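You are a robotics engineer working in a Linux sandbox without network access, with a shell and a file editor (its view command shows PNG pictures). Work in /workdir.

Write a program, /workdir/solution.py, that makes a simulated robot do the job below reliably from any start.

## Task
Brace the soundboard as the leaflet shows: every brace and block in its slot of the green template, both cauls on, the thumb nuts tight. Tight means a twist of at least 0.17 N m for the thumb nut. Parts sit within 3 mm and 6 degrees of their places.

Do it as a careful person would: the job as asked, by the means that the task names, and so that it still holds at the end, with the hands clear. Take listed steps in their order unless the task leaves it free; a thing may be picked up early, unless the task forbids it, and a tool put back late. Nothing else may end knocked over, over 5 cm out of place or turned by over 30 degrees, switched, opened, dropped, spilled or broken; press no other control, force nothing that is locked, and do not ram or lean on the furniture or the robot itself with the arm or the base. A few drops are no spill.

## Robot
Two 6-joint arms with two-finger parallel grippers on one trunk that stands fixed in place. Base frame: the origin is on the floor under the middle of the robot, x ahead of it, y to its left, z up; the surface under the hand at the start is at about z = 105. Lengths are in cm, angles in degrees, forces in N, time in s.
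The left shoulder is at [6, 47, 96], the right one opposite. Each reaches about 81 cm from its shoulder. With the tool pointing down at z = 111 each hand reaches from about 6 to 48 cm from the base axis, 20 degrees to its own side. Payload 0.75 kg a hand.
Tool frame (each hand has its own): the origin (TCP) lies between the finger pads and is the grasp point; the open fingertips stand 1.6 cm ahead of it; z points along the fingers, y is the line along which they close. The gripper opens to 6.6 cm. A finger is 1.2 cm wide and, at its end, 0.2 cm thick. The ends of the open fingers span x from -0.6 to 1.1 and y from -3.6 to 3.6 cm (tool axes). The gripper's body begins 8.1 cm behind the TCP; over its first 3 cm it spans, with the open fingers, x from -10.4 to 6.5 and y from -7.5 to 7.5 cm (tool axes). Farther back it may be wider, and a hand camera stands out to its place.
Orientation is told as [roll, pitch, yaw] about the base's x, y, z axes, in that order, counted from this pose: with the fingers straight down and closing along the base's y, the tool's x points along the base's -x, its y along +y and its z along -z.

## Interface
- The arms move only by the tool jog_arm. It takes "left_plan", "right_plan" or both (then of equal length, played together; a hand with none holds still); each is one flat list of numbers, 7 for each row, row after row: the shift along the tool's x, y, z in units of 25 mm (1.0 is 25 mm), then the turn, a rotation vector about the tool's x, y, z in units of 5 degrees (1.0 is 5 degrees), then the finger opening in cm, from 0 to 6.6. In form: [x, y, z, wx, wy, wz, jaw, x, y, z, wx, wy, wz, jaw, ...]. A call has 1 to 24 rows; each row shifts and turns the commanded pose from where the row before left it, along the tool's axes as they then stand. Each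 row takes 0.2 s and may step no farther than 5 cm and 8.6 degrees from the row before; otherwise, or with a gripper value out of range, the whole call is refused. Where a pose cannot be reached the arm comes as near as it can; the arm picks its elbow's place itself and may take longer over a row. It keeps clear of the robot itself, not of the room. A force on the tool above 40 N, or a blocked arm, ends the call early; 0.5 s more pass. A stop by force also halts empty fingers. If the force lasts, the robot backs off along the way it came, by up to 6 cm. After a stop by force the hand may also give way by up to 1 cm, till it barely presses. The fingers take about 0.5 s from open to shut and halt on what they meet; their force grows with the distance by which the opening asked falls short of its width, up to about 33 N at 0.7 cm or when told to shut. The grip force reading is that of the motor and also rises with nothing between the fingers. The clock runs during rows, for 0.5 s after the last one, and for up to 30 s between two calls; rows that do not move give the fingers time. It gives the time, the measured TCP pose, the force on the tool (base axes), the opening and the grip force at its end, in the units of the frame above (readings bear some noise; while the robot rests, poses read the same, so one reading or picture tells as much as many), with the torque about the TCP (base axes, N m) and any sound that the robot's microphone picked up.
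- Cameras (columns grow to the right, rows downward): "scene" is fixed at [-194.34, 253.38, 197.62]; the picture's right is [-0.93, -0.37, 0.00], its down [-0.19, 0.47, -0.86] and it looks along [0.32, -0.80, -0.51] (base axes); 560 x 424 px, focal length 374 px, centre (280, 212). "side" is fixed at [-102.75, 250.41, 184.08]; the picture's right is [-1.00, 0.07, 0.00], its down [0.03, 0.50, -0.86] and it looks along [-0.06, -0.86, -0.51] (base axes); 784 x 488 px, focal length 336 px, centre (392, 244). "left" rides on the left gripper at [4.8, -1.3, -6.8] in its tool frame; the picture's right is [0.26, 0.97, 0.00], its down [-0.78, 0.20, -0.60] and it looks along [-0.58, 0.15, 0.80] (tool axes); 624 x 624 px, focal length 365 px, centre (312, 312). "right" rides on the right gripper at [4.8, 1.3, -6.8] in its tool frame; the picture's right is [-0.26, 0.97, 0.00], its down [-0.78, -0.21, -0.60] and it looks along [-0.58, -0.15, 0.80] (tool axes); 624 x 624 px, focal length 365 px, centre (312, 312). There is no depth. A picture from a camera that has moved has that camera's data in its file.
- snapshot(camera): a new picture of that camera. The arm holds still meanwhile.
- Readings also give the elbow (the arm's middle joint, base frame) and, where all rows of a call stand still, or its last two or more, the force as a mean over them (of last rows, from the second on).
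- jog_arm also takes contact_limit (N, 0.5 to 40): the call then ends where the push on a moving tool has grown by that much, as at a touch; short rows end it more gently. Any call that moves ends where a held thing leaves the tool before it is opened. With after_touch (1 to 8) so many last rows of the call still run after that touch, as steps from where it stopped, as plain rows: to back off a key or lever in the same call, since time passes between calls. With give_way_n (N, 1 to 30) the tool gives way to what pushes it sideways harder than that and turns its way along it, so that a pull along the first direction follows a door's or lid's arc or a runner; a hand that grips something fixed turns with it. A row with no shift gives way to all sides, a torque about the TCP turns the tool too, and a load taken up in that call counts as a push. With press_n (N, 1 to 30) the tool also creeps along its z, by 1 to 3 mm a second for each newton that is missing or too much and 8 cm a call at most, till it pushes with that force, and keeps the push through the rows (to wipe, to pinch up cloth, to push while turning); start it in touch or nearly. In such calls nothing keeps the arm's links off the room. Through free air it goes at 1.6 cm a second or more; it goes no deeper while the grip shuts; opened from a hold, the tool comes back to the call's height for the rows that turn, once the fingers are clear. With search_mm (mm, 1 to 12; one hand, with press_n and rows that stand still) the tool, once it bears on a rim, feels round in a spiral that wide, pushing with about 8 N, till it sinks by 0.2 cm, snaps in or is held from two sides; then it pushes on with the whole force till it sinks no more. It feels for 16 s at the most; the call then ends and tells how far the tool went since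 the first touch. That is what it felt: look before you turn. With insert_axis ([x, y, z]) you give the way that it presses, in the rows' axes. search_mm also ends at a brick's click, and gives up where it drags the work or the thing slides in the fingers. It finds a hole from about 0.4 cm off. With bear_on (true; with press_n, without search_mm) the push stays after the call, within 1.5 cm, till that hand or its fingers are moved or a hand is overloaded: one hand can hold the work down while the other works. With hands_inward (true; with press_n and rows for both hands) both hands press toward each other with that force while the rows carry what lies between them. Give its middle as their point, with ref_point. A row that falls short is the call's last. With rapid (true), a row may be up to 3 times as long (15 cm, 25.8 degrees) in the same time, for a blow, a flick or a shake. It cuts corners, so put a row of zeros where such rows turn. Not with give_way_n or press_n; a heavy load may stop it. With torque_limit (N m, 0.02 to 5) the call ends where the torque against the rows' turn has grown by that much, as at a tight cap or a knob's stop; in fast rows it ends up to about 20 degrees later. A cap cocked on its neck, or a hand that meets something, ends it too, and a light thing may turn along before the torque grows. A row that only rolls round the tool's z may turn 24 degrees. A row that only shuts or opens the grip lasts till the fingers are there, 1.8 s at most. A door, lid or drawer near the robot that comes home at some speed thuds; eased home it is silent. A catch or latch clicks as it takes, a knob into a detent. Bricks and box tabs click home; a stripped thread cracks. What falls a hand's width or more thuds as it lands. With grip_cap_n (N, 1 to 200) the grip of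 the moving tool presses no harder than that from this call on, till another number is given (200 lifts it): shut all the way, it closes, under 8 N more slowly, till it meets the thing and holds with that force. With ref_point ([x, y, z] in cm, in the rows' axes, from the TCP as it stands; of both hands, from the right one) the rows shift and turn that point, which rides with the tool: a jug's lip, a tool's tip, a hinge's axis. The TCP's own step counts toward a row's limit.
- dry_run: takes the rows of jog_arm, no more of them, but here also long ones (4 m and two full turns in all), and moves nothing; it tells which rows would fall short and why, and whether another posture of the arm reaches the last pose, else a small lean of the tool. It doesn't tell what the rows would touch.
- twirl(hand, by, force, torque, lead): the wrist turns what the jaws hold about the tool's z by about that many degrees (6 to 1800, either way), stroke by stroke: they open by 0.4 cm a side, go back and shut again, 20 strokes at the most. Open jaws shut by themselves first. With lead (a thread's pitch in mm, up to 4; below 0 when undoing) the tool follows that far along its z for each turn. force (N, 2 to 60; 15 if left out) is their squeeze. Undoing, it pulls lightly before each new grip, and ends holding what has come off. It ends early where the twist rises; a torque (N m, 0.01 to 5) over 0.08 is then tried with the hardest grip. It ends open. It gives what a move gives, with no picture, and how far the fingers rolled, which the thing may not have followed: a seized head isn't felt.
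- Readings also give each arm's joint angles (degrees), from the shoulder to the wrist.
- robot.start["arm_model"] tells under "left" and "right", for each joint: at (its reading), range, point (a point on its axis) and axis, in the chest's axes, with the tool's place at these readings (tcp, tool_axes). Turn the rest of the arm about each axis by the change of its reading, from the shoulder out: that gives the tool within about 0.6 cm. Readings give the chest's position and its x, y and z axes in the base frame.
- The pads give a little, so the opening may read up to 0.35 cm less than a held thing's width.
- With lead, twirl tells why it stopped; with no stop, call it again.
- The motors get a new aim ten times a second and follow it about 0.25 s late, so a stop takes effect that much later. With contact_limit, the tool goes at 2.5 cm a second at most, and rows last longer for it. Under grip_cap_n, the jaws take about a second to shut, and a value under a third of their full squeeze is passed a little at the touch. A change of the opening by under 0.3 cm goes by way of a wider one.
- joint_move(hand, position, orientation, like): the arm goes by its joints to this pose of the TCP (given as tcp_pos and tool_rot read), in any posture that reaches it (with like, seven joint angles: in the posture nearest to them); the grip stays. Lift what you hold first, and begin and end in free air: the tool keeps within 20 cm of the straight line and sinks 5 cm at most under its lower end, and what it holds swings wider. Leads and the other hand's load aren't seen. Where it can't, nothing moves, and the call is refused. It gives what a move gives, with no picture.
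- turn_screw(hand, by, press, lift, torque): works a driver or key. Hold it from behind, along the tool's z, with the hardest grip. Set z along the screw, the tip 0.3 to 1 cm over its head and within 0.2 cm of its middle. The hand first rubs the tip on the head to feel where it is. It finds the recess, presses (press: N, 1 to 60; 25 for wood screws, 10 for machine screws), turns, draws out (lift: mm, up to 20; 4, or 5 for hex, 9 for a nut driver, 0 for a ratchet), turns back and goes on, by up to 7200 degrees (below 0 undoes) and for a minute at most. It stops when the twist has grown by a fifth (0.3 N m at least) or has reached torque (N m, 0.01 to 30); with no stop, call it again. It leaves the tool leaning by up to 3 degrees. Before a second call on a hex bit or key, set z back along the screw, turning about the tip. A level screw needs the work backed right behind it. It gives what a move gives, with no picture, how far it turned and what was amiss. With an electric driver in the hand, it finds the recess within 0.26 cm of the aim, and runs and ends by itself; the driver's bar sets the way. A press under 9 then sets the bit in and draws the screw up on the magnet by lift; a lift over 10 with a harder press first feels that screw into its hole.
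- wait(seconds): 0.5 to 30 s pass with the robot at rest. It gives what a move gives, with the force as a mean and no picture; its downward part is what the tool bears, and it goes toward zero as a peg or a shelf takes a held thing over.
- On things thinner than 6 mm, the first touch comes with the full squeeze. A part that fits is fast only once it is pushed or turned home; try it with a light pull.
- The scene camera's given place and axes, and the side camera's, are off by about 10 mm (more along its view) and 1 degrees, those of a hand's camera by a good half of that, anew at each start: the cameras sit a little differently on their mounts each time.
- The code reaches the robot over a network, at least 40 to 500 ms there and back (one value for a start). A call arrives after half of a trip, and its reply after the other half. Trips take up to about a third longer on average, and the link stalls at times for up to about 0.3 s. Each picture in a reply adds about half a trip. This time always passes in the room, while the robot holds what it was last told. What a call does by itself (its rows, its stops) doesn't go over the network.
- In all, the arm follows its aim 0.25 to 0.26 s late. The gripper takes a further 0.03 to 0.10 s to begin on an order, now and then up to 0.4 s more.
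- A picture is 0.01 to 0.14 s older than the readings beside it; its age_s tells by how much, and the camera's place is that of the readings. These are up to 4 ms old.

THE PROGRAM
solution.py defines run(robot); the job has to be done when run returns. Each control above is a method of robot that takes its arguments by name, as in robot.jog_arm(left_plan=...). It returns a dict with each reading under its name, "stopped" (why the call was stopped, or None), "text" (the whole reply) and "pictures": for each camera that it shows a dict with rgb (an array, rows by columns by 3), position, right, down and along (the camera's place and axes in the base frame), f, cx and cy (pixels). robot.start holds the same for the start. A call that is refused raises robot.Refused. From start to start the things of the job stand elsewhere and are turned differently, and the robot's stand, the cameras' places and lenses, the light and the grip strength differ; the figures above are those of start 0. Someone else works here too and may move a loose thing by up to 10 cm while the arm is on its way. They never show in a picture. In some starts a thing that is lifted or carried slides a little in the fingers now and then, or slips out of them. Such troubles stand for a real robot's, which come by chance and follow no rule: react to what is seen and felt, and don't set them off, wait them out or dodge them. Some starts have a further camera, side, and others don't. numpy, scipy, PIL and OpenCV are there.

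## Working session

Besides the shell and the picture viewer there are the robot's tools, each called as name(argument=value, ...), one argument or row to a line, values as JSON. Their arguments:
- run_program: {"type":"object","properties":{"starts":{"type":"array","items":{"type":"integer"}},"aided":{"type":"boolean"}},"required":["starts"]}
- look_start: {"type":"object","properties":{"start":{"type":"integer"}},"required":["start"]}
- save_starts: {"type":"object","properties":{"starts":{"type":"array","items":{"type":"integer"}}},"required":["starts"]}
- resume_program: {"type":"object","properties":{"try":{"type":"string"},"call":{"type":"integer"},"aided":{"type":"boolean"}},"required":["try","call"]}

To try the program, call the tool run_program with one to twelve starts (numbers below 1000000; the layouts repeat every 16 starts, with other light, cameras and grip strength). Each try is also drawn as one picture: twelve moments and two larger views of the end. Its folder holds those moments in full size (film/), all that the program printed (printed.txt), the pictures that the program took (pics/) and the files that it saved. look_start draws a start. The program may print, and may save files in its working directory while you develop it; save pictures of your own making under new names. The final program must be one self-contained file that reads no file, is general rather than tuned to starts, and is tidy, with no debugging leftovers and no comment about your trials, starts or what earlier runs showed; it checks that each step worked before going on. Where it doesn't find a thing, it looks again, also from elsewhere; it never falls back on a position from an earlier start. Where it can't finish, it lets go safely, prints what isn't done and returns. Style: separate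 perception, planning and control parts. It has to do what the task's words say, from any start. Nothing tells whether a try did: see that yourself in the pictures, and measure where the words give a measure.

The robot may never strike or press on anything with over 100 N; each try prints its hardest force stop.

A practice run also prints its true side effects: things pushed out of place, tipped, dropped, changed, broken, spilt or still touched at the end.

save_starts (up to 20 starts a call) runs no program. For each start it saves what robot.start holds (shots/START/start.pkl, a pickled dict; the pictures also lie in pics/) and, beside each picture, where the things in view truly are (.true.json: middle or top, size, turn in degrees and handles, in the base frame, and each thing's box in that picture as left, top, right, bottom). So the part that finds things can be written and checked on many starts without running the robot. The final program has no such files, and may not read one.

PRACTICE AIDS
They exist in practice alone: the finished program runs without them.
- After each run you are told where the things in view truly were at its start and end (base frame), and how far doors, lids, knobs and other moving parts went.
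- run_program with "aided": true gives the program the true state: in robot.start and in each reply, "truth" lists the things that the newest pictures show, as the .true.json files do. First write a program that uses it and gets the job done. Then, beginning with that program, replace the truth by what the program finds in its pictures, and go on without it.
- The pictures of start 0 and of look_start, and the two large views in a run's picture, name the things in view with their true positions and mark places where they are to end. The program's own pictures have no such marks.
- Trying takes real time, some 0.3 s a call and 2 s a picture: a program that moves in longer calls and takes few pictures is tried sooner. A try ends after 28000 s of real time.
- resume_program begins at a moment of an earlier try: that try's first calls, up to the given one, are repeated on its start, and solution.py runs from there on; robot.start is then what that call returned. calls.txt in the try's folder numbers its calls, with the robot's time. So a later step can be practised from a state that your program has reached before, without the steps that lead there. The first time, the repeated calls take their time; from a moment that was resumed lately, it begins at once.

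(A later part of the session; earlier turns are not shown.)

```bash
cd /workdir && wc -l src/*.py && ls dev && ls runs | tail -8
```

```text
   332 src/a_geometry.py
   364 src/b_vision.py
   287 src/c_parts.py
   197 src/d_scene.py
   394 src/e_planning.py
   147 src/f_control.py
   164 src/g_rig.py
   219 src/h_hands.py
    75 src/i_job.py
  2179 total
__pycache__
ba0.pkl
ba0.py
ba0.txt
core.py
e1.py
e2.py
ed.py
err0.py
err1.py
explib.py
fing0.py
geo1.py
geo2.py
kin.py
layouts.pkl
layouts.py
lint.py
logs.py
mo.pkl
mont.py
off.py
ortho.py
plt.py
rv.py
seats.py
t_cal.py
t_dbg.py
t_env.py
t_fm.py
t_goal.py
t_hand.py
t_k.py
t_lag.py
t_log.py
t_nut.py
t_plan.py
t_prof.py
t_shape.py
t_spot.py
t_stiff.py
t_str.py
t_tip.py
t_z.py
x.py
024_start2
024_start7
024_start9
025_start0
025_start2
025_start7
025_start9
026_start0
```

```bash
cd /workdir && cat src/a_geometry.py src/b_vision.py
```

```text
"""Braces a guitar soundboard with two arms.

The program has five parts: geometry (shapes and kinematics), perception (what the hand cameras
show), planning (grasps and paths), control (moving the arms) and the job itself.
Lengths are in cm and angles in degrees. Poses are 4 x 4 matrices in the base frame.
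"""
import itertools
from dataclasses import dataclass

import cv2
import numpy as np
from scipy.interpolate import CubicSpline
from scipy.ndimage import map_coordinates
from scipy.spatial import ConvexHull
from scipy.spatial.transform import Rotation

# ======================================================================================
# Geometry: poses, solids, the board, the parts and the arms
# ======================================================================================

SIDES = ("left", "right")
SIGN = {"left": 1, "right": -1}
UP = np.array([0.0, 0.0, 1.0])


def other(side):
    return "right" if side == "left" else "left"


def wrap(angle, period=360.0):
    return (angle + period / 2) % period - period / 2


def unit(v):
    return v / np.maximum(np.linalg.norm(v, axis=-1, keepdims=True), 1e-12)


def rot(axis, angle):
    """Rotation matrices about a coordinate axis, for one angle or an array of them."""
    a = np.radians(angle)
    i, j = (axis + 1) % 3, (axis + 2) % 3
    m = np.zeros(np.shape(a) + (3, 3))
    m[..., axis, axis] = 1
    m[..., i, i] = m[..., j, j] = np.cos(a)
    m[..., j, i] = np.sin(a)
    m[..., i, j] = -np.sin(a)
    return m


def turn(vector):
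    return Rotation.from_rotvec(vector, degrees=True).as_matrix()


def turn_vector(matrix):
    return Rotation.from_matrix(matrix).as_rotvec(degrees=True)


def pose(position=(0, 0, 0), rotation=np.eye(3)):
    t = np.zeros(np.broadcast_shapes(np.shape(position)[:-1], np.shape(rotation)[:-2]) + (4, 4))
    t[..., :3, :3], t[..., :3, 3], t[..., 3, 3] = rotation, position, 1
    return t


def flat_pose(x, y, z, yaw):
    return pose((x, y, z), rot(2, yaw))


def inverse(t):
    r = np.swapaxes(t[..., :3, :3], -1, -2)
    return pose(-(r @ t[..., :3, 3:])[..., 0], r)


def carry(t, points):
    return np.asarray(points) @ t[:3, :3].T + t[:3, 3]


def carry_all(poses, points):
    return points @ np.swapaxes(poses[..., :3, :3], -1, -2) + poses[..., None, :3, 3]


def shifted(t, shift):
    """The pose moved along the base's axes."""
    return pose(t[..., :3, 3] + shift, t[..., :3, :3])


def nudged(t, step):
    """The pose shifted by step[:3] and turned by step[3:], in its own axes."""
    return t @ pose(step[..., :3], turn(step[..., 3:]))


def difference(a, b):
    """The step that nudges pose a onto pose b."""
    d = inverse(a) @ b
    return np.concatenate([d[..., :3, 3], turn_vector(d[..., :3, :3])], axis=-1)


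def blend(a, b, share):
    share = np.asarray(share, float)[..., None]
    return nudged(a, share * difference(a, b))


def yaw_of(t):
    return np.degrees(np.arctan2(t[1, 0], t[0, 0]))


def tilt_of(t):
    return np.degrees(np.arccos(np.clip(t[2, 2], -1, 1)))


def laid_flat(t, height):
    return flat_pose(*t[:2, 3], height, yaw_of(t))


class Solid:
    """A convex body, given by its corners."""

    def __init__(self, corners, planes=None):
        self.corners = np.asarray(corners, float)
        self.planes = np.unique(ConvexHull(self.corners).equations.round(6), axis=0) if planes is None else planes

    def moved(self, t):
        normals = self.planes[:, :3] @ t[:3, :3].T
        return Solid(carry(t, self.corners), np.c_[normals, self.planes[:, 3] - normals @ t[:3, 3]])

    def clearance(self, points):
        """A lower bound of each point's distance; negative inside."""
        return (points @ self.planes[:, :3].T + self.planes[:, 3]).max(axis=-1)

    def hides(self, eye, points, margin=0.0):
        """Which points lie behind the body, as seen from the eye."""
        start = self.planes[:, :3] @ eye + self.planes[:, 3] - margin
        rate = (points - eye) @ self.planes[:, :3].T
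        rate[np.abs(rate) < 1e-9] = 1e-9
        at = -start / rate
        enter = np.where(rate < 0, at, 0).max(axis=-1)
        leave = np.where(rate > 0, at, 1).min(axis=-1)
        return np.maximum(enter, 0) < np.minimum(leave, 1)


def box(x, y, z):
    return Solid(list(itertools.product(x, y, z)))


def cylinder(radius, bottom, top, centre=(0, 0), facets=24):
    a = np.linspace(0, 2 * np.pi, facets, endpoint=False)
    return Solid([(centre[0] + radius * np.cos(b), centre[1] + radius * np.sin(b), z) for b in a for z in (bottom, top)])


# --- The arms ---------------------------------------------------------------------------

TOOL_DOWN = np.diag([-1.0, 1.0, -1.0])
FLANGE = np.array([[0.0, 0, 1], [0, 1, 0], [-1, 0, 0]])
UPPER_ARM = np.array([6.0, 0.0, 30.0])
FOREARM, HAND = 30.0, 20.0
JOINT_LOW = np.array([-175.0, -104, 13, -175, -105, -175])
JOINT_HIGH = np.array([175.0, 70, 178, 175, 126, 175])
PAD_X, TIP_Z = 0.315, 1.6


def shoulder(side):
    return np.array([6.0, 47.0 * SIGN[side], 96.0])


def arm_chain(side, q):
    """Elbow, wrist and tool pose for joint angles q (..., 6)."""
    s = SIGN[side]
    upper = rot(2, -s * q[..., 0]) @ rot(1, q[..., 1])
    elbow = shoulder(side) + upper @ UPPER_ARM
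    fore = upper @ rot(1, q[..., 2] - 90)
    wrist = elbow + FOREARM * fore[..., 0]
    hand = fore @ rot(0, -s * q[..., 3]) @ rot(1, q[..., 4]) @ rot(0, -s * q[..., 5])
    return elbow, wrist, pose(wrist + HAND * hand[..., 0], hand @ FLANGE)


def forward(side, q):
    return arm_chain(side, q)[2]


def backward(side, t):
    """Joint angles for tool poses, and how much farther the wrist could still reach."""
    s = SIGN[side]
    wrist = t[..., :3, 3] - HAND * t[..., :3, 2] - shoulder(side)
    upper, crook = np.linalg.norm(UPPER_ARM), np.arctan2(UPPER_ARM[0], UPPER_ARM[2])
    distance = np.linalg.norm(wrist, axis=-1)
    bend = np.arccos(np.clip((distance ** 2 - upper ** 2 - FOREARM ** 2) / (2 * upper * FOREARM), -1, 1))
    lean = (np.arctan2(np.hypot(wrist[..., 0], wrist[..., 1]), wrist[..., 2])
            - np.arctan2(FOREARM * np.sin(bend), upper + FOREARM * np.cos(bend)))
    heading = np.arctan2(wrist[..., 1], wrist[..., 0])
    fore = rot(2, np.degrees(heading)) @ rot(1, np.degrees(lean + bend) - 90)
    m = np.swapaxes(fore, -1, -2) @ t[..., :3, :3] @ FLANGE.T
    q = [-s * heading, lean - crook, bend + crook, -s * np.arctan2(m[..., 1, 0], -m[..., 2, 0]),
         np.arccos(np.clip(m[..., 0, 0], -1, 1)), -s * np.arctan2(m[..., 0, 1], m[..., 0, 2])]
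    return np.degrees(np.stack(q, axis=-1)), upper + FOREARM - distance


def jacobian(side, q):
    """How the tool moves (shift, turn; its own axes) for one degree of each joint."""
    return difference(forward(side, q), forward(side, q + 0.01 * np.eye(6))).T / 0.01


def tool_pose(position, yaw=0.0, lean=0.0, roll=0.0):
    """Fingers down, then leaning outward along the yaw direction."""
    return pose(position, rot(2, yaw) @ rot(1, -np.asarray(lean)) @ rot(0, roll) @ TOOL_DOWN)


def camera_mount(side):
    s = SIGN[side]
    axes = np.array([[0.2568 * s, 0.9665, 0], [-0.7749, 0.2060 * s, -0.5975], [-0.5776, 0.1532 * s, 0.8019]])
    return pose((4.775, -1.275 * s, -6.76), Rotation.from_matrix(axes.T).as_matrix())


FINGER_WEDGE = Solid([(0.805, 0, 1.6), (-0.175, 0, 1.6), (0.805, 0.177, 1.6), (-0.175, 0.177, 1.6),
                      (1.45, 0.5, -3.4), (-1.93, 0.5, -3.4), (1.83, 2.38, -3.4), (-1.93, 2.38, -3.4)])
FINGER_ROOT = Solid([(x, y, z) for y in (0.5, 3.0) for x, z in
                     ((1.8, -3.3), (3.0, -4.2), (3.6, -5.5), (3.6, -8.2), (-3.2, -8.2), (-1.95, -3.3))])


def finger_solids(gap, shape=FINGER_WEDGE):
    """Both fingers in the tool's axes."""
    return [shape.moved(pose((0, s * gap / 2, 0), np.diag([1.0, s, 1.0]))) for s in (1, -1)]


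# --- The board and the parts ---------------------------------------------------------------

TABLE_Z, BOARD_Z, FLOOR_Z, TEMPLATE_Z = 80.0, 82.0, 82.35, 82.7
SLOT_DEPTH = TEMPLATE_Z - FLOOR_Z
COLLAR_Z, STUD_TOP_Z = 83.92, 86.5
STUDS = [(-13.8, -2.0), (13.8, -2.0), (-13.8, -14.2), (13.8, -14.2)]
SOUND_HOLE = (0.0, -9.0, 3.58)
OUTLINE_RADII = [20.28, 20.32, 20.40, 20.53, 20.68, 20.79, 20.81, 20.71, 20.45, 20.08, 19.57, 18.96, 18.23,
                 17.41, 16.53, 15.59, 14.63, 13.66, 12.80, 12.12, 11.65, 11.42, 11.41, 11.66, 12.27, 13.47,
                 15.29, 17.15, 18.65, 19.77, 20.57, 21.08, 21.33, 21.42, 21.40, 21.34, 21.30]
SLOT_PLAY = (0.16, 0.10)


@dataclass(eq=False)
class Kind:
    """A kind of part. Its own frame lies in the middle of its foot, x along its length, towards its notch."""
    name: str
    family: str
    size: tuple
    count: int = 1
    notch: float = 0.0

    def __post_init__(self):
        length, width, height = self.size
        self.profile = [(-length / 2, height), (length / 2, height)]
        if self.family == "brace":
            flat = length / 2 - min(3.5, 0.22 * length)
            self.profile = [(-length / 2, 0.6 * height), (-flat, height), (flat, height), (length / 2, 0.6 * height)]
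        section = self.profile + [(length / 2, 0), (-length / 2, 0)]
        self.solid = Solid([(x, y, z) for y in (-width / 2, width / 2) for x, z in section])
        if self.family == "nut":
            self.solid = Solid(np.vstack([cylinder(*c).corners for c in ((0.7, 0, height), (1.22, 0.55, 1.3), (1.15, 1, height))]))

    def height_at(self, x):
        return np.interp(x, *zip(*self.profile))


LOWER_CROSS = Kind("lower cross brace", "brace", (27.5, 0.9, 1.6), notch=3.25)
UPPER_CROSS = Kind("upper cross brace", "brace", (25.5, 0.9, 1.6), notch=2.25)
SHOULDER_BAR = Kind("shoulder bar", "brace", (18.5, 0.9, 1.6))
LONG_TONE_BAR = Kind("long tone bar", "brace", (15.0, 0.8, 1.3))
SHORT_TONE_BAR = Kind("short tone bar", "brace", (12.0, 0.8, 1.3))
FINGER_BRACE = Kind("finger brace", "brace", (6.2, 0.8, 1.3), 2)
SHORT_BRACE = Kind("short brace", "brace", (4.2, 0.8, 1.3), 4)
NECK_BLOCK = Kind("neck block", "block", (5.5, 3.0, 6.0))
TAIL_BLOCK = Kind("tail block", "block", (5.0, 1.8, 6.5))
CAUL = Kind("caul", "caul", (31.0, 2.2, 1.4), 2)
NUT = Kind("thumb nut", "nut", (2.5, 2.5, 1.4), 4)
KINDS = [LOWER_CROSS, UPPER_CROSS, SHOULDER_BAR, LONG_TONE_BAR, SHORT_TONE_BAR, FINGER_BRACE, SHORT_BRACE,
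         NECK_BLOCK, TAIL_BLOCK, CAUL, NUT]

# The slots in the board's frame: kind, x, y and direction.
SLOTS = [(LOWER_CROSS, -2.298, 0.298, -45), (UPPER_CROSS, 1.591, -0.409, -135),
         (LONG_TONE_BAR, -1.39, 8.795, -21), (SHORT_TONE_BAR, 2.205, 12.29, -21), (SHOULDER_BAR, 0, -14.2, 0),
         (FINGER_BRACE, 6.364, -2, -45), (FINGER_BRACE, -6.364, -2, 45),
         (SHORT_BRACE, 9.19, 2.243, -45), (SHORT_BRACE, -9.19, 2.243, 45),
         (SHORT_BRACE, 5, -11, 90), (SHORT_BRACE, -5, -11, 90),
         (NECK_BLOCK, 0, -18.3, 0), (TAIL_BLOCK, 0, 17.9, 0)]

# Every place that takes a part, in the leaflet's order: the slots, then the cauls, then the nuts.
PLACES = ([(kind, flat_pose(x, y, FLOOR_Z, yaw)) for kind, x, y, yaw in SLOTS]
          + [(CAUL, flat_pose(0, y, COLLAR_Z, 0)) for _, y in STUDS[::2]]
          + [(NUT, flat_pose(x, y, COLLAR_Z + CAUL.size[2], 0)) for x, y in STUDS])


def template_outline(step=1.5):
    """Points on the template's outer edge, and their outward normals."""
    radius = CubicSpline(np.linspace(0, 180, len(OUTLINE_RADII)), OUTLINE_RADII, bc_type="clamped")

    def at(a):
        return np.c_[np.sin(np.radians(a)), np.cos(np.radians(a))] * radius(np.abs(a))[:, None]

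    a = np.arange(-180 + step / 2, 180, step)
    along = unit(at(a + 0.01) - at(a - 0.01))
    return at(a), np.c_[-along[:, 1], along[:, 0]]


def template_edges():
    """Points on every edge of the template, normals that point into the green, and slot numbers."""
    points, normals = template_outline()
    points, normals, owner = [points], [-normals], [np.full(len(points), -1)]
    for number, (kind, x, y, yaw) in enumerate(SLOTS):
        play = SLOT_PLAY[::-1] if kind.family == "block" else SLOT_PLAY
        half = (np.array(kind.size[:2]) + play) / 2
        for axis, s in itertools.product((0, 1), (1, -1)):
            span = half[1 - axis] - 0.25
            local = np.zeros((max(3, int(span / 0.2)), 2))
            local[:, axis], local[:, 1 - axis] = s * half[axis], np.linspace(-span, span, len(local))
            world = local @ rot(2, yaw)[:2, :2].T + (x, y)
            world = world[np.linalg.norm(world - (0, -2), axis=1) > 1.2]
            points.append(world)
            normals.append(np.tile(s * rot(2, yaw)[:2, axis], (len(world), 1)))
            owner.append(np.full(len(world), number))
    return np.vstack(points), np.vstack(normals), np.concatenate(owner)


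def on_green(points):
    """Which points, given in the board's frame, lie over the template and not over one of its openings."""
    flat = points[..., :2]
    bearing = np.degrees(np.abs(np.arctan2(flat[..., 0], flat[..., 1])))
    green = np.linalg.norm(flat, axis=-1) < np.interp(bearing, np.linspace(0, 180, len(OUTLINE_RADII)), OUTLINE_RADII)
    green &= np.linalg.norm(flat - SOUND_HOLE[:2], axis=-1) > SOUND_HOLE[2]
    for kind, x, y, yaw in SLOTS:
        green &= (np.abs((flat - (x, y)) @ rot(2, yaw)[:2, :2]) > np.array(kind.size[:2]) / 2 + 0.08).any(axis=-1)
    return green


STUD_SOLIDS = [s for c in STUDS for s in (cylinder(0.75, BOARD_Z, COLLAR_Z, c, 8), cylinder(0.3, COLLAR_Z, STUD_TOP_Z, c, 8))]
BOARD_HALF, FOOT_X, FOOT_Y = 16.8, 13.6, 19.5
BOARD_SOLID = box((-BOARD_HALF, BOARD_HALF), (-23.0, 22.0), (TABLE_Z, BOARD_Z))


# ======================================================================================
# Perception: fitting known shapes to the edges in a picture
# ======================================================================================

class View:
    """One picture of a hand camera, with the arm's state when it was taken."""

    def __init__(self, side, picture, joints, gap):
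        self.side, self.joints, self.gap = side, joints, gap
        self.rgb = np.asarray(picture["rgb"])
        self.colours = self.rgb.astype(np.float32)
        self.focal = picture["f"]
        self.centre = np.array([picture["cx"], picture["cy"]])
        self.size = np.array(self.rgb.shape[1::-1])
        self.camera = self.tool = self.near_finger = None
        self.fingers = []

    def locate(self, camera, mount):
        self.camera, self.tool = camera, camera @ inverse(mount)
        self.fingers = [s.moved(self.tool) for shape in (FINGER_WEDGE, FINGER_ROOT) for s in finger_solids(self.gap, shape)]
        if self.near_finger is None:
            r, g, b = self.channels(1.0)
            black = (np.maximum(np.maximum(r, g), b) < 100) & (r < 1.25 * b + 8) & (g < 1.25 * r + 6)
            black = cv2.morphologyEx((black & self.finger_mask(0.4)).astype(np.uint8), cv2.MORPH_OPEN, np.ones((5, 5)))
            self.near_finger = cv2.dilate(black | self.finger_mask(-0.1, True), np.ones((9, 9)))

    def project(self, points, camera=None):
        camera = self.camera if camera is None else camera
< truncated lines 363-391 >
...lids], axis=0)
        return cv2.resize(hidden.reshape(rows.shape).astype(np.uint8), tuple(self.size), interpolation=cv2.INTER_NEAREST) > 0

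    def channels(self, blur=0.0):
        return cv2.split(cv2.GaussianBlur(self.colours, (0, 0), blur) if blur else self.colours)

    def silhouette(self, solid):
        mask = np.zeros(self.rgb.shape[:2], np.uint8)
        corners = np.round((np.clip(self.project(solid.corners), -3000, 3000) - 0.5) * 8).astype(np.int32)
        return cv2.fillConvexPoly(mask, cv2.convexHull(corners), 1, shift=3) > 0

    def green(self):
        r, g, b = self.channels(1.0)
        return (g > 1.2 * r + 4) & (g > 0.92 * b)


def sample(image, pixels):
    if image.ndim == 3:
        return np.stack([sample(image[..., c], pixels) for c in range(3)], axis=-1)
    return map_coordinates(image, [pixels[..., 1] - 0.5, pixels[..., 0] - 0.5], order=1, mode="nearest")


def find_steps(image, pixels, normals, reach):
    """Along each normal, where the image falls (or its colour changes) most steeply, and by how much per pixel."""
    offsets = np.arange(-np.ceil(reach) - 1.5, np.ceil(reach) + 1.51, 0.5)
    profile = sample(image, pixels[:, None] + normals[:, None] * offsets[:, None])
    fall = profile[:, :-2] - profile[:, 2:]
    fall = (fall[:, :-2] + 2 * fall[:, 1:-1] + fall[:, 2:]) / 4
    fall = np.linalg.norm(fall, axis=2) if image.ndim == 3 else fall
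    offsets = offsets[2:-2]
    best = (fall * (1 - 0.3 * (offsets / (reach + 1)) ** 2))[:, 1:-1].argmax(axis=1) + 1
    a, b, c = (fall[np.arange(len(best)), best + k] for k in (-1, 0, 1))
    found = offsets[best] + 0.25 * np.clip((a - c) / np.minimum(a - 2 * b + c, -1e-6), -1, 1)
    return pixels + normals * found[:, None], np.where((b >= a) & (b >= c), b, 0)


def outline_points(view, corners, spacing, camera=None, wanted=None):
    """Points on the outline of a convex body as the camera sees it, with outward normals in the picture."""
    pixels = view.project(corners, camera)
    ring = cv2.convexHull(pixels.astype(np.float32), returnPoints=False)[:, 0]
    points, normals = [np.zeros((0, 3))], [np.zeros((0, 2))]
    for i, j in zip(ring, np.roll(ring, -1)):
        edge = pixels[j] - pixels[i]
        length = np.linalg.norm(edge)
        if length < 2 or (wanted and not wanted(i, j)):
            continue
        normal = np.array([edge[1], -edge[0]]) / length
        normal *= np.sign(normal @ (pixels[i] - pixels[ring].mean(axis=0)))
        count = int(np.clip(max(length / spacing, min(3, length / 3)), 1, 80))
        inset = min(0.5, 2.0 / length)
        share = inset + (1 - 2 * inset) * (np.arange(count) + 0.5) / count
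        points.append(corners[i] + share[:, None] * (corners[j] - corners[i]))
        normals.append(np.tile(normal, (count, 1)))
    return np.vstack(points), np.vstack(normals)


def robust_fit(misfit, start, scale, prior=None, rounds=4):
    """Least squares that shrugs off outliers. The prior is an information matrix about zero.

    Gives the values, the information that the data hold about them, and the final misfits.
    """
    x = np.array(start, float)
    prior = 1e-6 * np.eye(len(x)) if prior is None else prior
    for _ in range(rounds):
        r = misfit(x)
        slope = np.array([misfit(x + 1e-3 * e) - r for e in np.eye(len(x))]).T / 1e-3
        weight = 1 / (1 + (r / scale) ** 2) / scale ** 2
        information = slope.T @ (slope * weight[:, None])
        x -= np.linalg.solve(information + prior, slope.T @ (r * weight) + prior @ x)
    return x, information, misfit(x)


def prior_of(*spreads):
    return np.diag(1.0 / np.square(np.hstack(spreads)))


TEMPLATE_EDGES = template_edges()
MAP_SCALE, MAP_HALF = 10, 45


def outline_distance_map():
    """Distance to the template's outer edge on a grid in the board's frame; negative inside."""
    inside = np.zeros((2 * MAP_HALF * MAP_SCALE,) * 2, np.uint8)
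    cv2.fillPoly(inside, [np.round((template_outline()[0] + MAP_HALF) * MAP_SCALE - 0.5).astype(np.int32)], 1)
    return (cv2.distanceTransform(1 - inside, cv2.DIST_L2, 5) - cv2.distanceTransform(inside, cv2.DIST_L2, 5)) / MAP_SCALE


OUTLINE_DISTANCE = outline_distance_map()


def green_patches(view):
    """The large green areas of a picture, with their slots closed, and where the fingers are."""
    r, g, b = view.channels(1.0)
    green = view.green()
    dark = cv2.morphologyEx(((np.maximum(r, b) < 80) & ~green).astype(np.uint8), cv2.MORPH_OPEN, np.ones((11, 11)))
    fingers = cv2.dilate(dark & view.finger_mask(1.2), np.ones((15, 15))) > 0
    solid = cv2.morphologyEx((green & ~fingers).astype(np.uint8), cv2.MORPH_OPEN, np.ones((5, 5)))
    count, labels, stats, _ = cv2.connectedComponentsWithStats(solid)
    areas = stats[1:, cv2.CC_STAT_AREA]
    large = np.isin(labels, 1 + np.flatnonzero(areas > max(1500, 0.1 * areas.max(initial=0))))
    return cv2.morphologyEx(large.astype(np.uint8), cv2.MORPH_CLOSE, np.ones((15, 15))), fingers


def spot_board(view):
    """A rough pose of the board from the green in one picture, or None."""
    patches, fingers = green_patches(view)
    rows, columns = np.mgrid[8:view.size[1]:16, 8:view.size[0]:16].reshape(2, -1)
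    ground = view.on_plane(np.c_[columns, rows], TEMPLATE_Z)[:, :2]
    usable = ~fingers[rows, columns] & (np.linalg.norm(ground - (55, 0), axis=1) < 50)
    ground, green = ground[usable], patches[rows, columns][usable] > 0
    if green.sum() < 40:
        return None
    best, steps = (-np.inf, None), np.arange(-14, 14.1, 2.0)
    places = ground[green].mean(axis=0) + np.array(list(itertools.product(steps, steps)))
    for yaw in range(-180, 180, 10):
        local = (ground - places[:, None]) @ rot(2, yaw)[:2, :2]
        depth = np.clip(sample(OUTLINE_DISTANCE, (local + MAP_HALF) * MAP_SCALE), -2, 2)
        score = (depth * np.where(green, -1, 1)).mean(axis=1)
        if score.max() > best[0]:
            best = score.max(), flat_pose(*places[score.argmax()], 0, yaw)
    return best[1]


def align_outline(view, camera, prior):
    """Brings the camera (in the board's frame) near its true pose by the green's outer edge."""
    patches, fingers = green_patches(view)
    contours = cv2.findContours(patches, cv2.RETR_EXTERNAL, cv2.CHAIN_APPROX_NONE)[0]
    if not contours:
        return camera
    pixels = np.vstack(contours)[::4, 0]
    near_finger = cv2.dilate(fingers.astype(np.uint8), np.ones((9, 9)))[pixels[:, 1], pixels[:, 0]] > 0
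    pixels = pixels[view.in_frame(pixels, 10) & ~near_finger] + 0.5
    if len(pixels) < 30:
        return camera

    def misfit(step):
        ground = view.on_plane(pixels, TEMPLATE_Z, nudged(camera, step))
        return sample(OUTLINE_DISTANCE, (ground[:, :2] + MAP_HALF) * MAP_SCALE)

    step = np.zeros(6)
    for scale in (2.0, 1.0, 0.5, 0.25):
        step = robust_fit(misfit, step, scale, prior * 10, 5)[0]
    return nudged(camera, step)


@dataclass
class Sighting:
    """A camera pose measured against the board or against the fingers."""
    side: str
    joints: np.ndarray
    camera: np.ndarray
    covariance: np.ndarray
    on_board: bool


def fit_camera(view, camera, edges, image, reaches, prior, least):
    """Moves a camera pose till known edges lie on the picture's; edges(camera) gives points and normals."""
    step = np.zeros(6)
    for reach in reaches:
        now = nudged(camera, step)
        points, normals = edges(now)
        if len(points) < least:
            return None
        found, strength = find_steps(image, view.project(points, now), normals, reach)
        clear = strength > 5
        if clear.sum() < least:
            return None
        points, normals, found = points[clear], normals[clear], found[clear]
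        step, information, left = robust_fit(
            lambda s: ((view.project(points, nudged(camera, s)) - found) * normals).sum(axis=1),
            step, max(0.4, reach / 5), prior, 3)
    if (np.abs(left) < 0.7).sum() < max(least, 0.6 * len(clear)):
        return None
    return nudged(camera, step), np.linalg.inv(information / 8 + 1e-3 * np.eye(6))


def sight_board(view, board, solids, filled, prior, rough=False):
    """The camera's pose in the board's frame, from the edges of the template."""
    camera = inverse(board) @ view.camera
    mount = inverse(view.tool) @ view.camera
    if rough:
        camera = align_outline(view, camera, prior)
    flat, inward, owner = TEMPLATE_EDGES
    free = ~np.isin(owner, filled)
    flat, inward = flat[free], np.c_[inward[free], np.zeros(free.sum())]
    fingers = [s.moved(inverse(view.camera)) for s in view.fingers]
    solids = [s.moved(inverse(board)) for s in solids] + STUD_SOLIDS

    def edges(now):
        wall_seen = ((now[:2, 3] - flat) * inward[:, :2]).sum(axis=1) < 0
        points = np.c_[flat, np.where(wall_seen, FLOOR_Z, TEMPLATE_Z)]
        pixels = view.project(points, now)
        along = view.project(points + 0.05 * np.cross(UP, inward), now) - pixels
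        normals = unit(np.c_[-along[:, 1], along[:, 0]])
        across = ((view.project(points + 0.5 * inward, now) - pixels) * normals).sum(axis=1)
        sight = unit(points - now[:3, 3])
        hidden_width = (TEMPLATE_Z - FLOOR_Z) * np.abs((sight * inward).sum(axis=1) / sight[:, 2])
        use = view.in_frame(pixels, 8) & (np.abs(across) > 2.5) & (hidden_width < 0.6)
        for solid in solids + [s.moved(now) for s in fingers]:
            use[use] = ~solid.hides(now[:3, 3], points[use], 0.2)
        return points[use], (normals * np.sign(across)[:, None])[use]

    reaches = (14, 9, 6, 4, 2.5, 2) if rough else (7, 4, 2.5, 2)
    fit = fit_camera(view, camera, edges, view.channels()[0], reaches, prior, 40)
    return fit and Sighting(view.side, view.joints, *fit, True)


def sight_fingers(view, mount, rough=False):
    """The camera's pose in the tool's frame, from the outlines of the empty fingers."""
    def edges(now):
        found = [outline_points(view, s.corners, 8, now, lambda i, j: min(i, j) < 4) for s in finger_solids(view.gap)]
        points, normals = (np.vstack(x) for x in zip(*found))
        use = (points[:, 2] > -1.9) & view.in_frame(view.project(points, now), 8)
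        return points[use], -normals[use]

    brightness = 60 * np.log(view.rgb.max(axis=2).astype(np.float32) + 25)
    if rough:
        shifts = np.array(list(itertools.product(np.arange(-1.8, 1.81, 0.3), repeat=3)))
        smooth = cv2.GaussianBlur(np.minimum(brightness, 300), (0, 0), 4)
        points, normals = edges(mount)
        pixels = view.project(points - shifts[:, None], mount)
        contrast = sample(smooth, pixels - 8 * normals) - sample(smooth, pixels + 8 * normals)
        mount = shifted(mount, shifts[np.clip(contrast, -30, 30).mean(axis=1).argmax()])
    reaches = (20, 12, 8, 5, 3, 2) if rough else (5, 3, 2)
    fit = fit_camera(view, mount, edges, brightness, reaches, prior_of([0.8] * 3, [0.5] * 3), 25)
    return fit and Sighting(view.side, view.joints, *fit, False)


class Calibration:
    """Where the hands, their cameras and the board truly are.

    Each arm has six joint offsets, a shift of its base and six errors of its camera's mount.
    """
    SPREAD = np.array([1, 1, 1, 4, 4, 4] + [1.0] * 3 + [0.6] * 6)
    BOARD_NOISE = np.diag(np.square([0.03] * 3 + [0.05] * 3))
    FINGER_NOISE = np.diag(np.square([0.03] * 3 + [0.15, 0.15, 0.08]))

    def __init__(self):
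        self.values = np.zeros(33)
        self.covariance = np.diag(np.concatenate([self.SPREAD, self.SPREAD, [10, 10, 15]]) ** 2)
        self.before = self.values, self.covariance
        self.board_guess = np.eye(4)
        self.sightings = []
        self.nominal_mounts = {side: camera_mount(side) for side in SIDES}

    def loosen_board(self, shift, angle, guess=None):
        """The board may have moved by about so much: earlier sightings no longer pin it down."""
        if guess is not None:
            step = inverse(self.board_guess) @ guess
            self.values = np.r_[self.values[:30], step[:2, 3], yaw_of(step)]
        self.covariance = self.covariance + np.diag(np.r_[np.zeros(30), shift, shift, angle] ** 2)
        self.before, self.sightings = (self.values, self.covariance), []

    def errors(self, side, values=None):
        values = self.values if values is None else values
        return values[:15] if side == "left" else values[15:30]

    def board(self, values=None):
        x, y, yaw = (self.values if values is None else values)[30:]
        return self.board_guess @ flat_pose(x, y, 0, yaw)

    def mount(self, side, values=None):
        return nudged(self.nominal_mounts[side], self.errors(side, values)[9:])

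    def tool(self, side, joints, values=None):
        errors = self.errors(side, values)
        return shifted(forward(side, joints + errors[:6]), errors[6:9])

    def camera(self, side, joints, values=None):
        return self.tool(side, joints, values) @ self.mount(side, values)

    def joints_for(self, side, tool):
        """The readings at which the tool truly has this pose, and the reach that is left."""
        errors = self.errors(side)
        joints, spare = backward(side, shifted(tool, -errors[6:9]))
        return joints - errors[:6], spare

    def camera_prior(self, side, joints):
        """Information about the camera's pose against the board before a new picture is used."""
        def seen(values):
            return inverse(self.board(values)) @ self.camera(side, joints, values)

        slope = difference(seen(self.values), np.array([seen(self.values + 1e-3 * e) for e in np.eye(33)])).T / 1e-3
        return np.linalg.inv(slope @ self.covariance @ slope.T + 25 * self.BOARD_NOISE)

    def add(self, sighting):
        self.sightings.append(sighting)
        groups = []
        for side, on_board in itertools.product(SIDES, (True, False)):
            own = [s for s in self.sightings if s.side == side and s.on_board == on_board]
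            if own:
                noise = self.BOARD_NOISE if on_board else self.FINGER_NOISE
                whiten = np.linalg.inv(np.linalg.cholesky(np.array([s.covariance + noise for s in own])))
                groups.append((side, on_board, np.array([s.joints for s in own]), np.array([s.camera for s in own]), whiten))

        def misfit(values):
            parts = []
            for side, on_board, joints, cameras, whiten in groups:
                model = inverse(self.board(values)) @ self.camera(side, joints, values) if on_board else self.mount(side, values)
                parts.append((whiten @ difference(cameras, model)[..., None]).ravel())
            return np.concatenate(parts)

        centre, prior = self.before[0], np.linalg.inv(self.before[1])
        step = robust_fit(lambda v: misfit(centre + v) / 30, self.values - centre, 1.0, prior / 900, 2)[0]
        step, information, _ = robust_fit(lambda v: misfit(centre + v) / 2.5, step, 1.0, prior / 6.25, 3)
        self.values, self.covariance = centre + step, np.linalg.inv(6.25 * information + prior)
```

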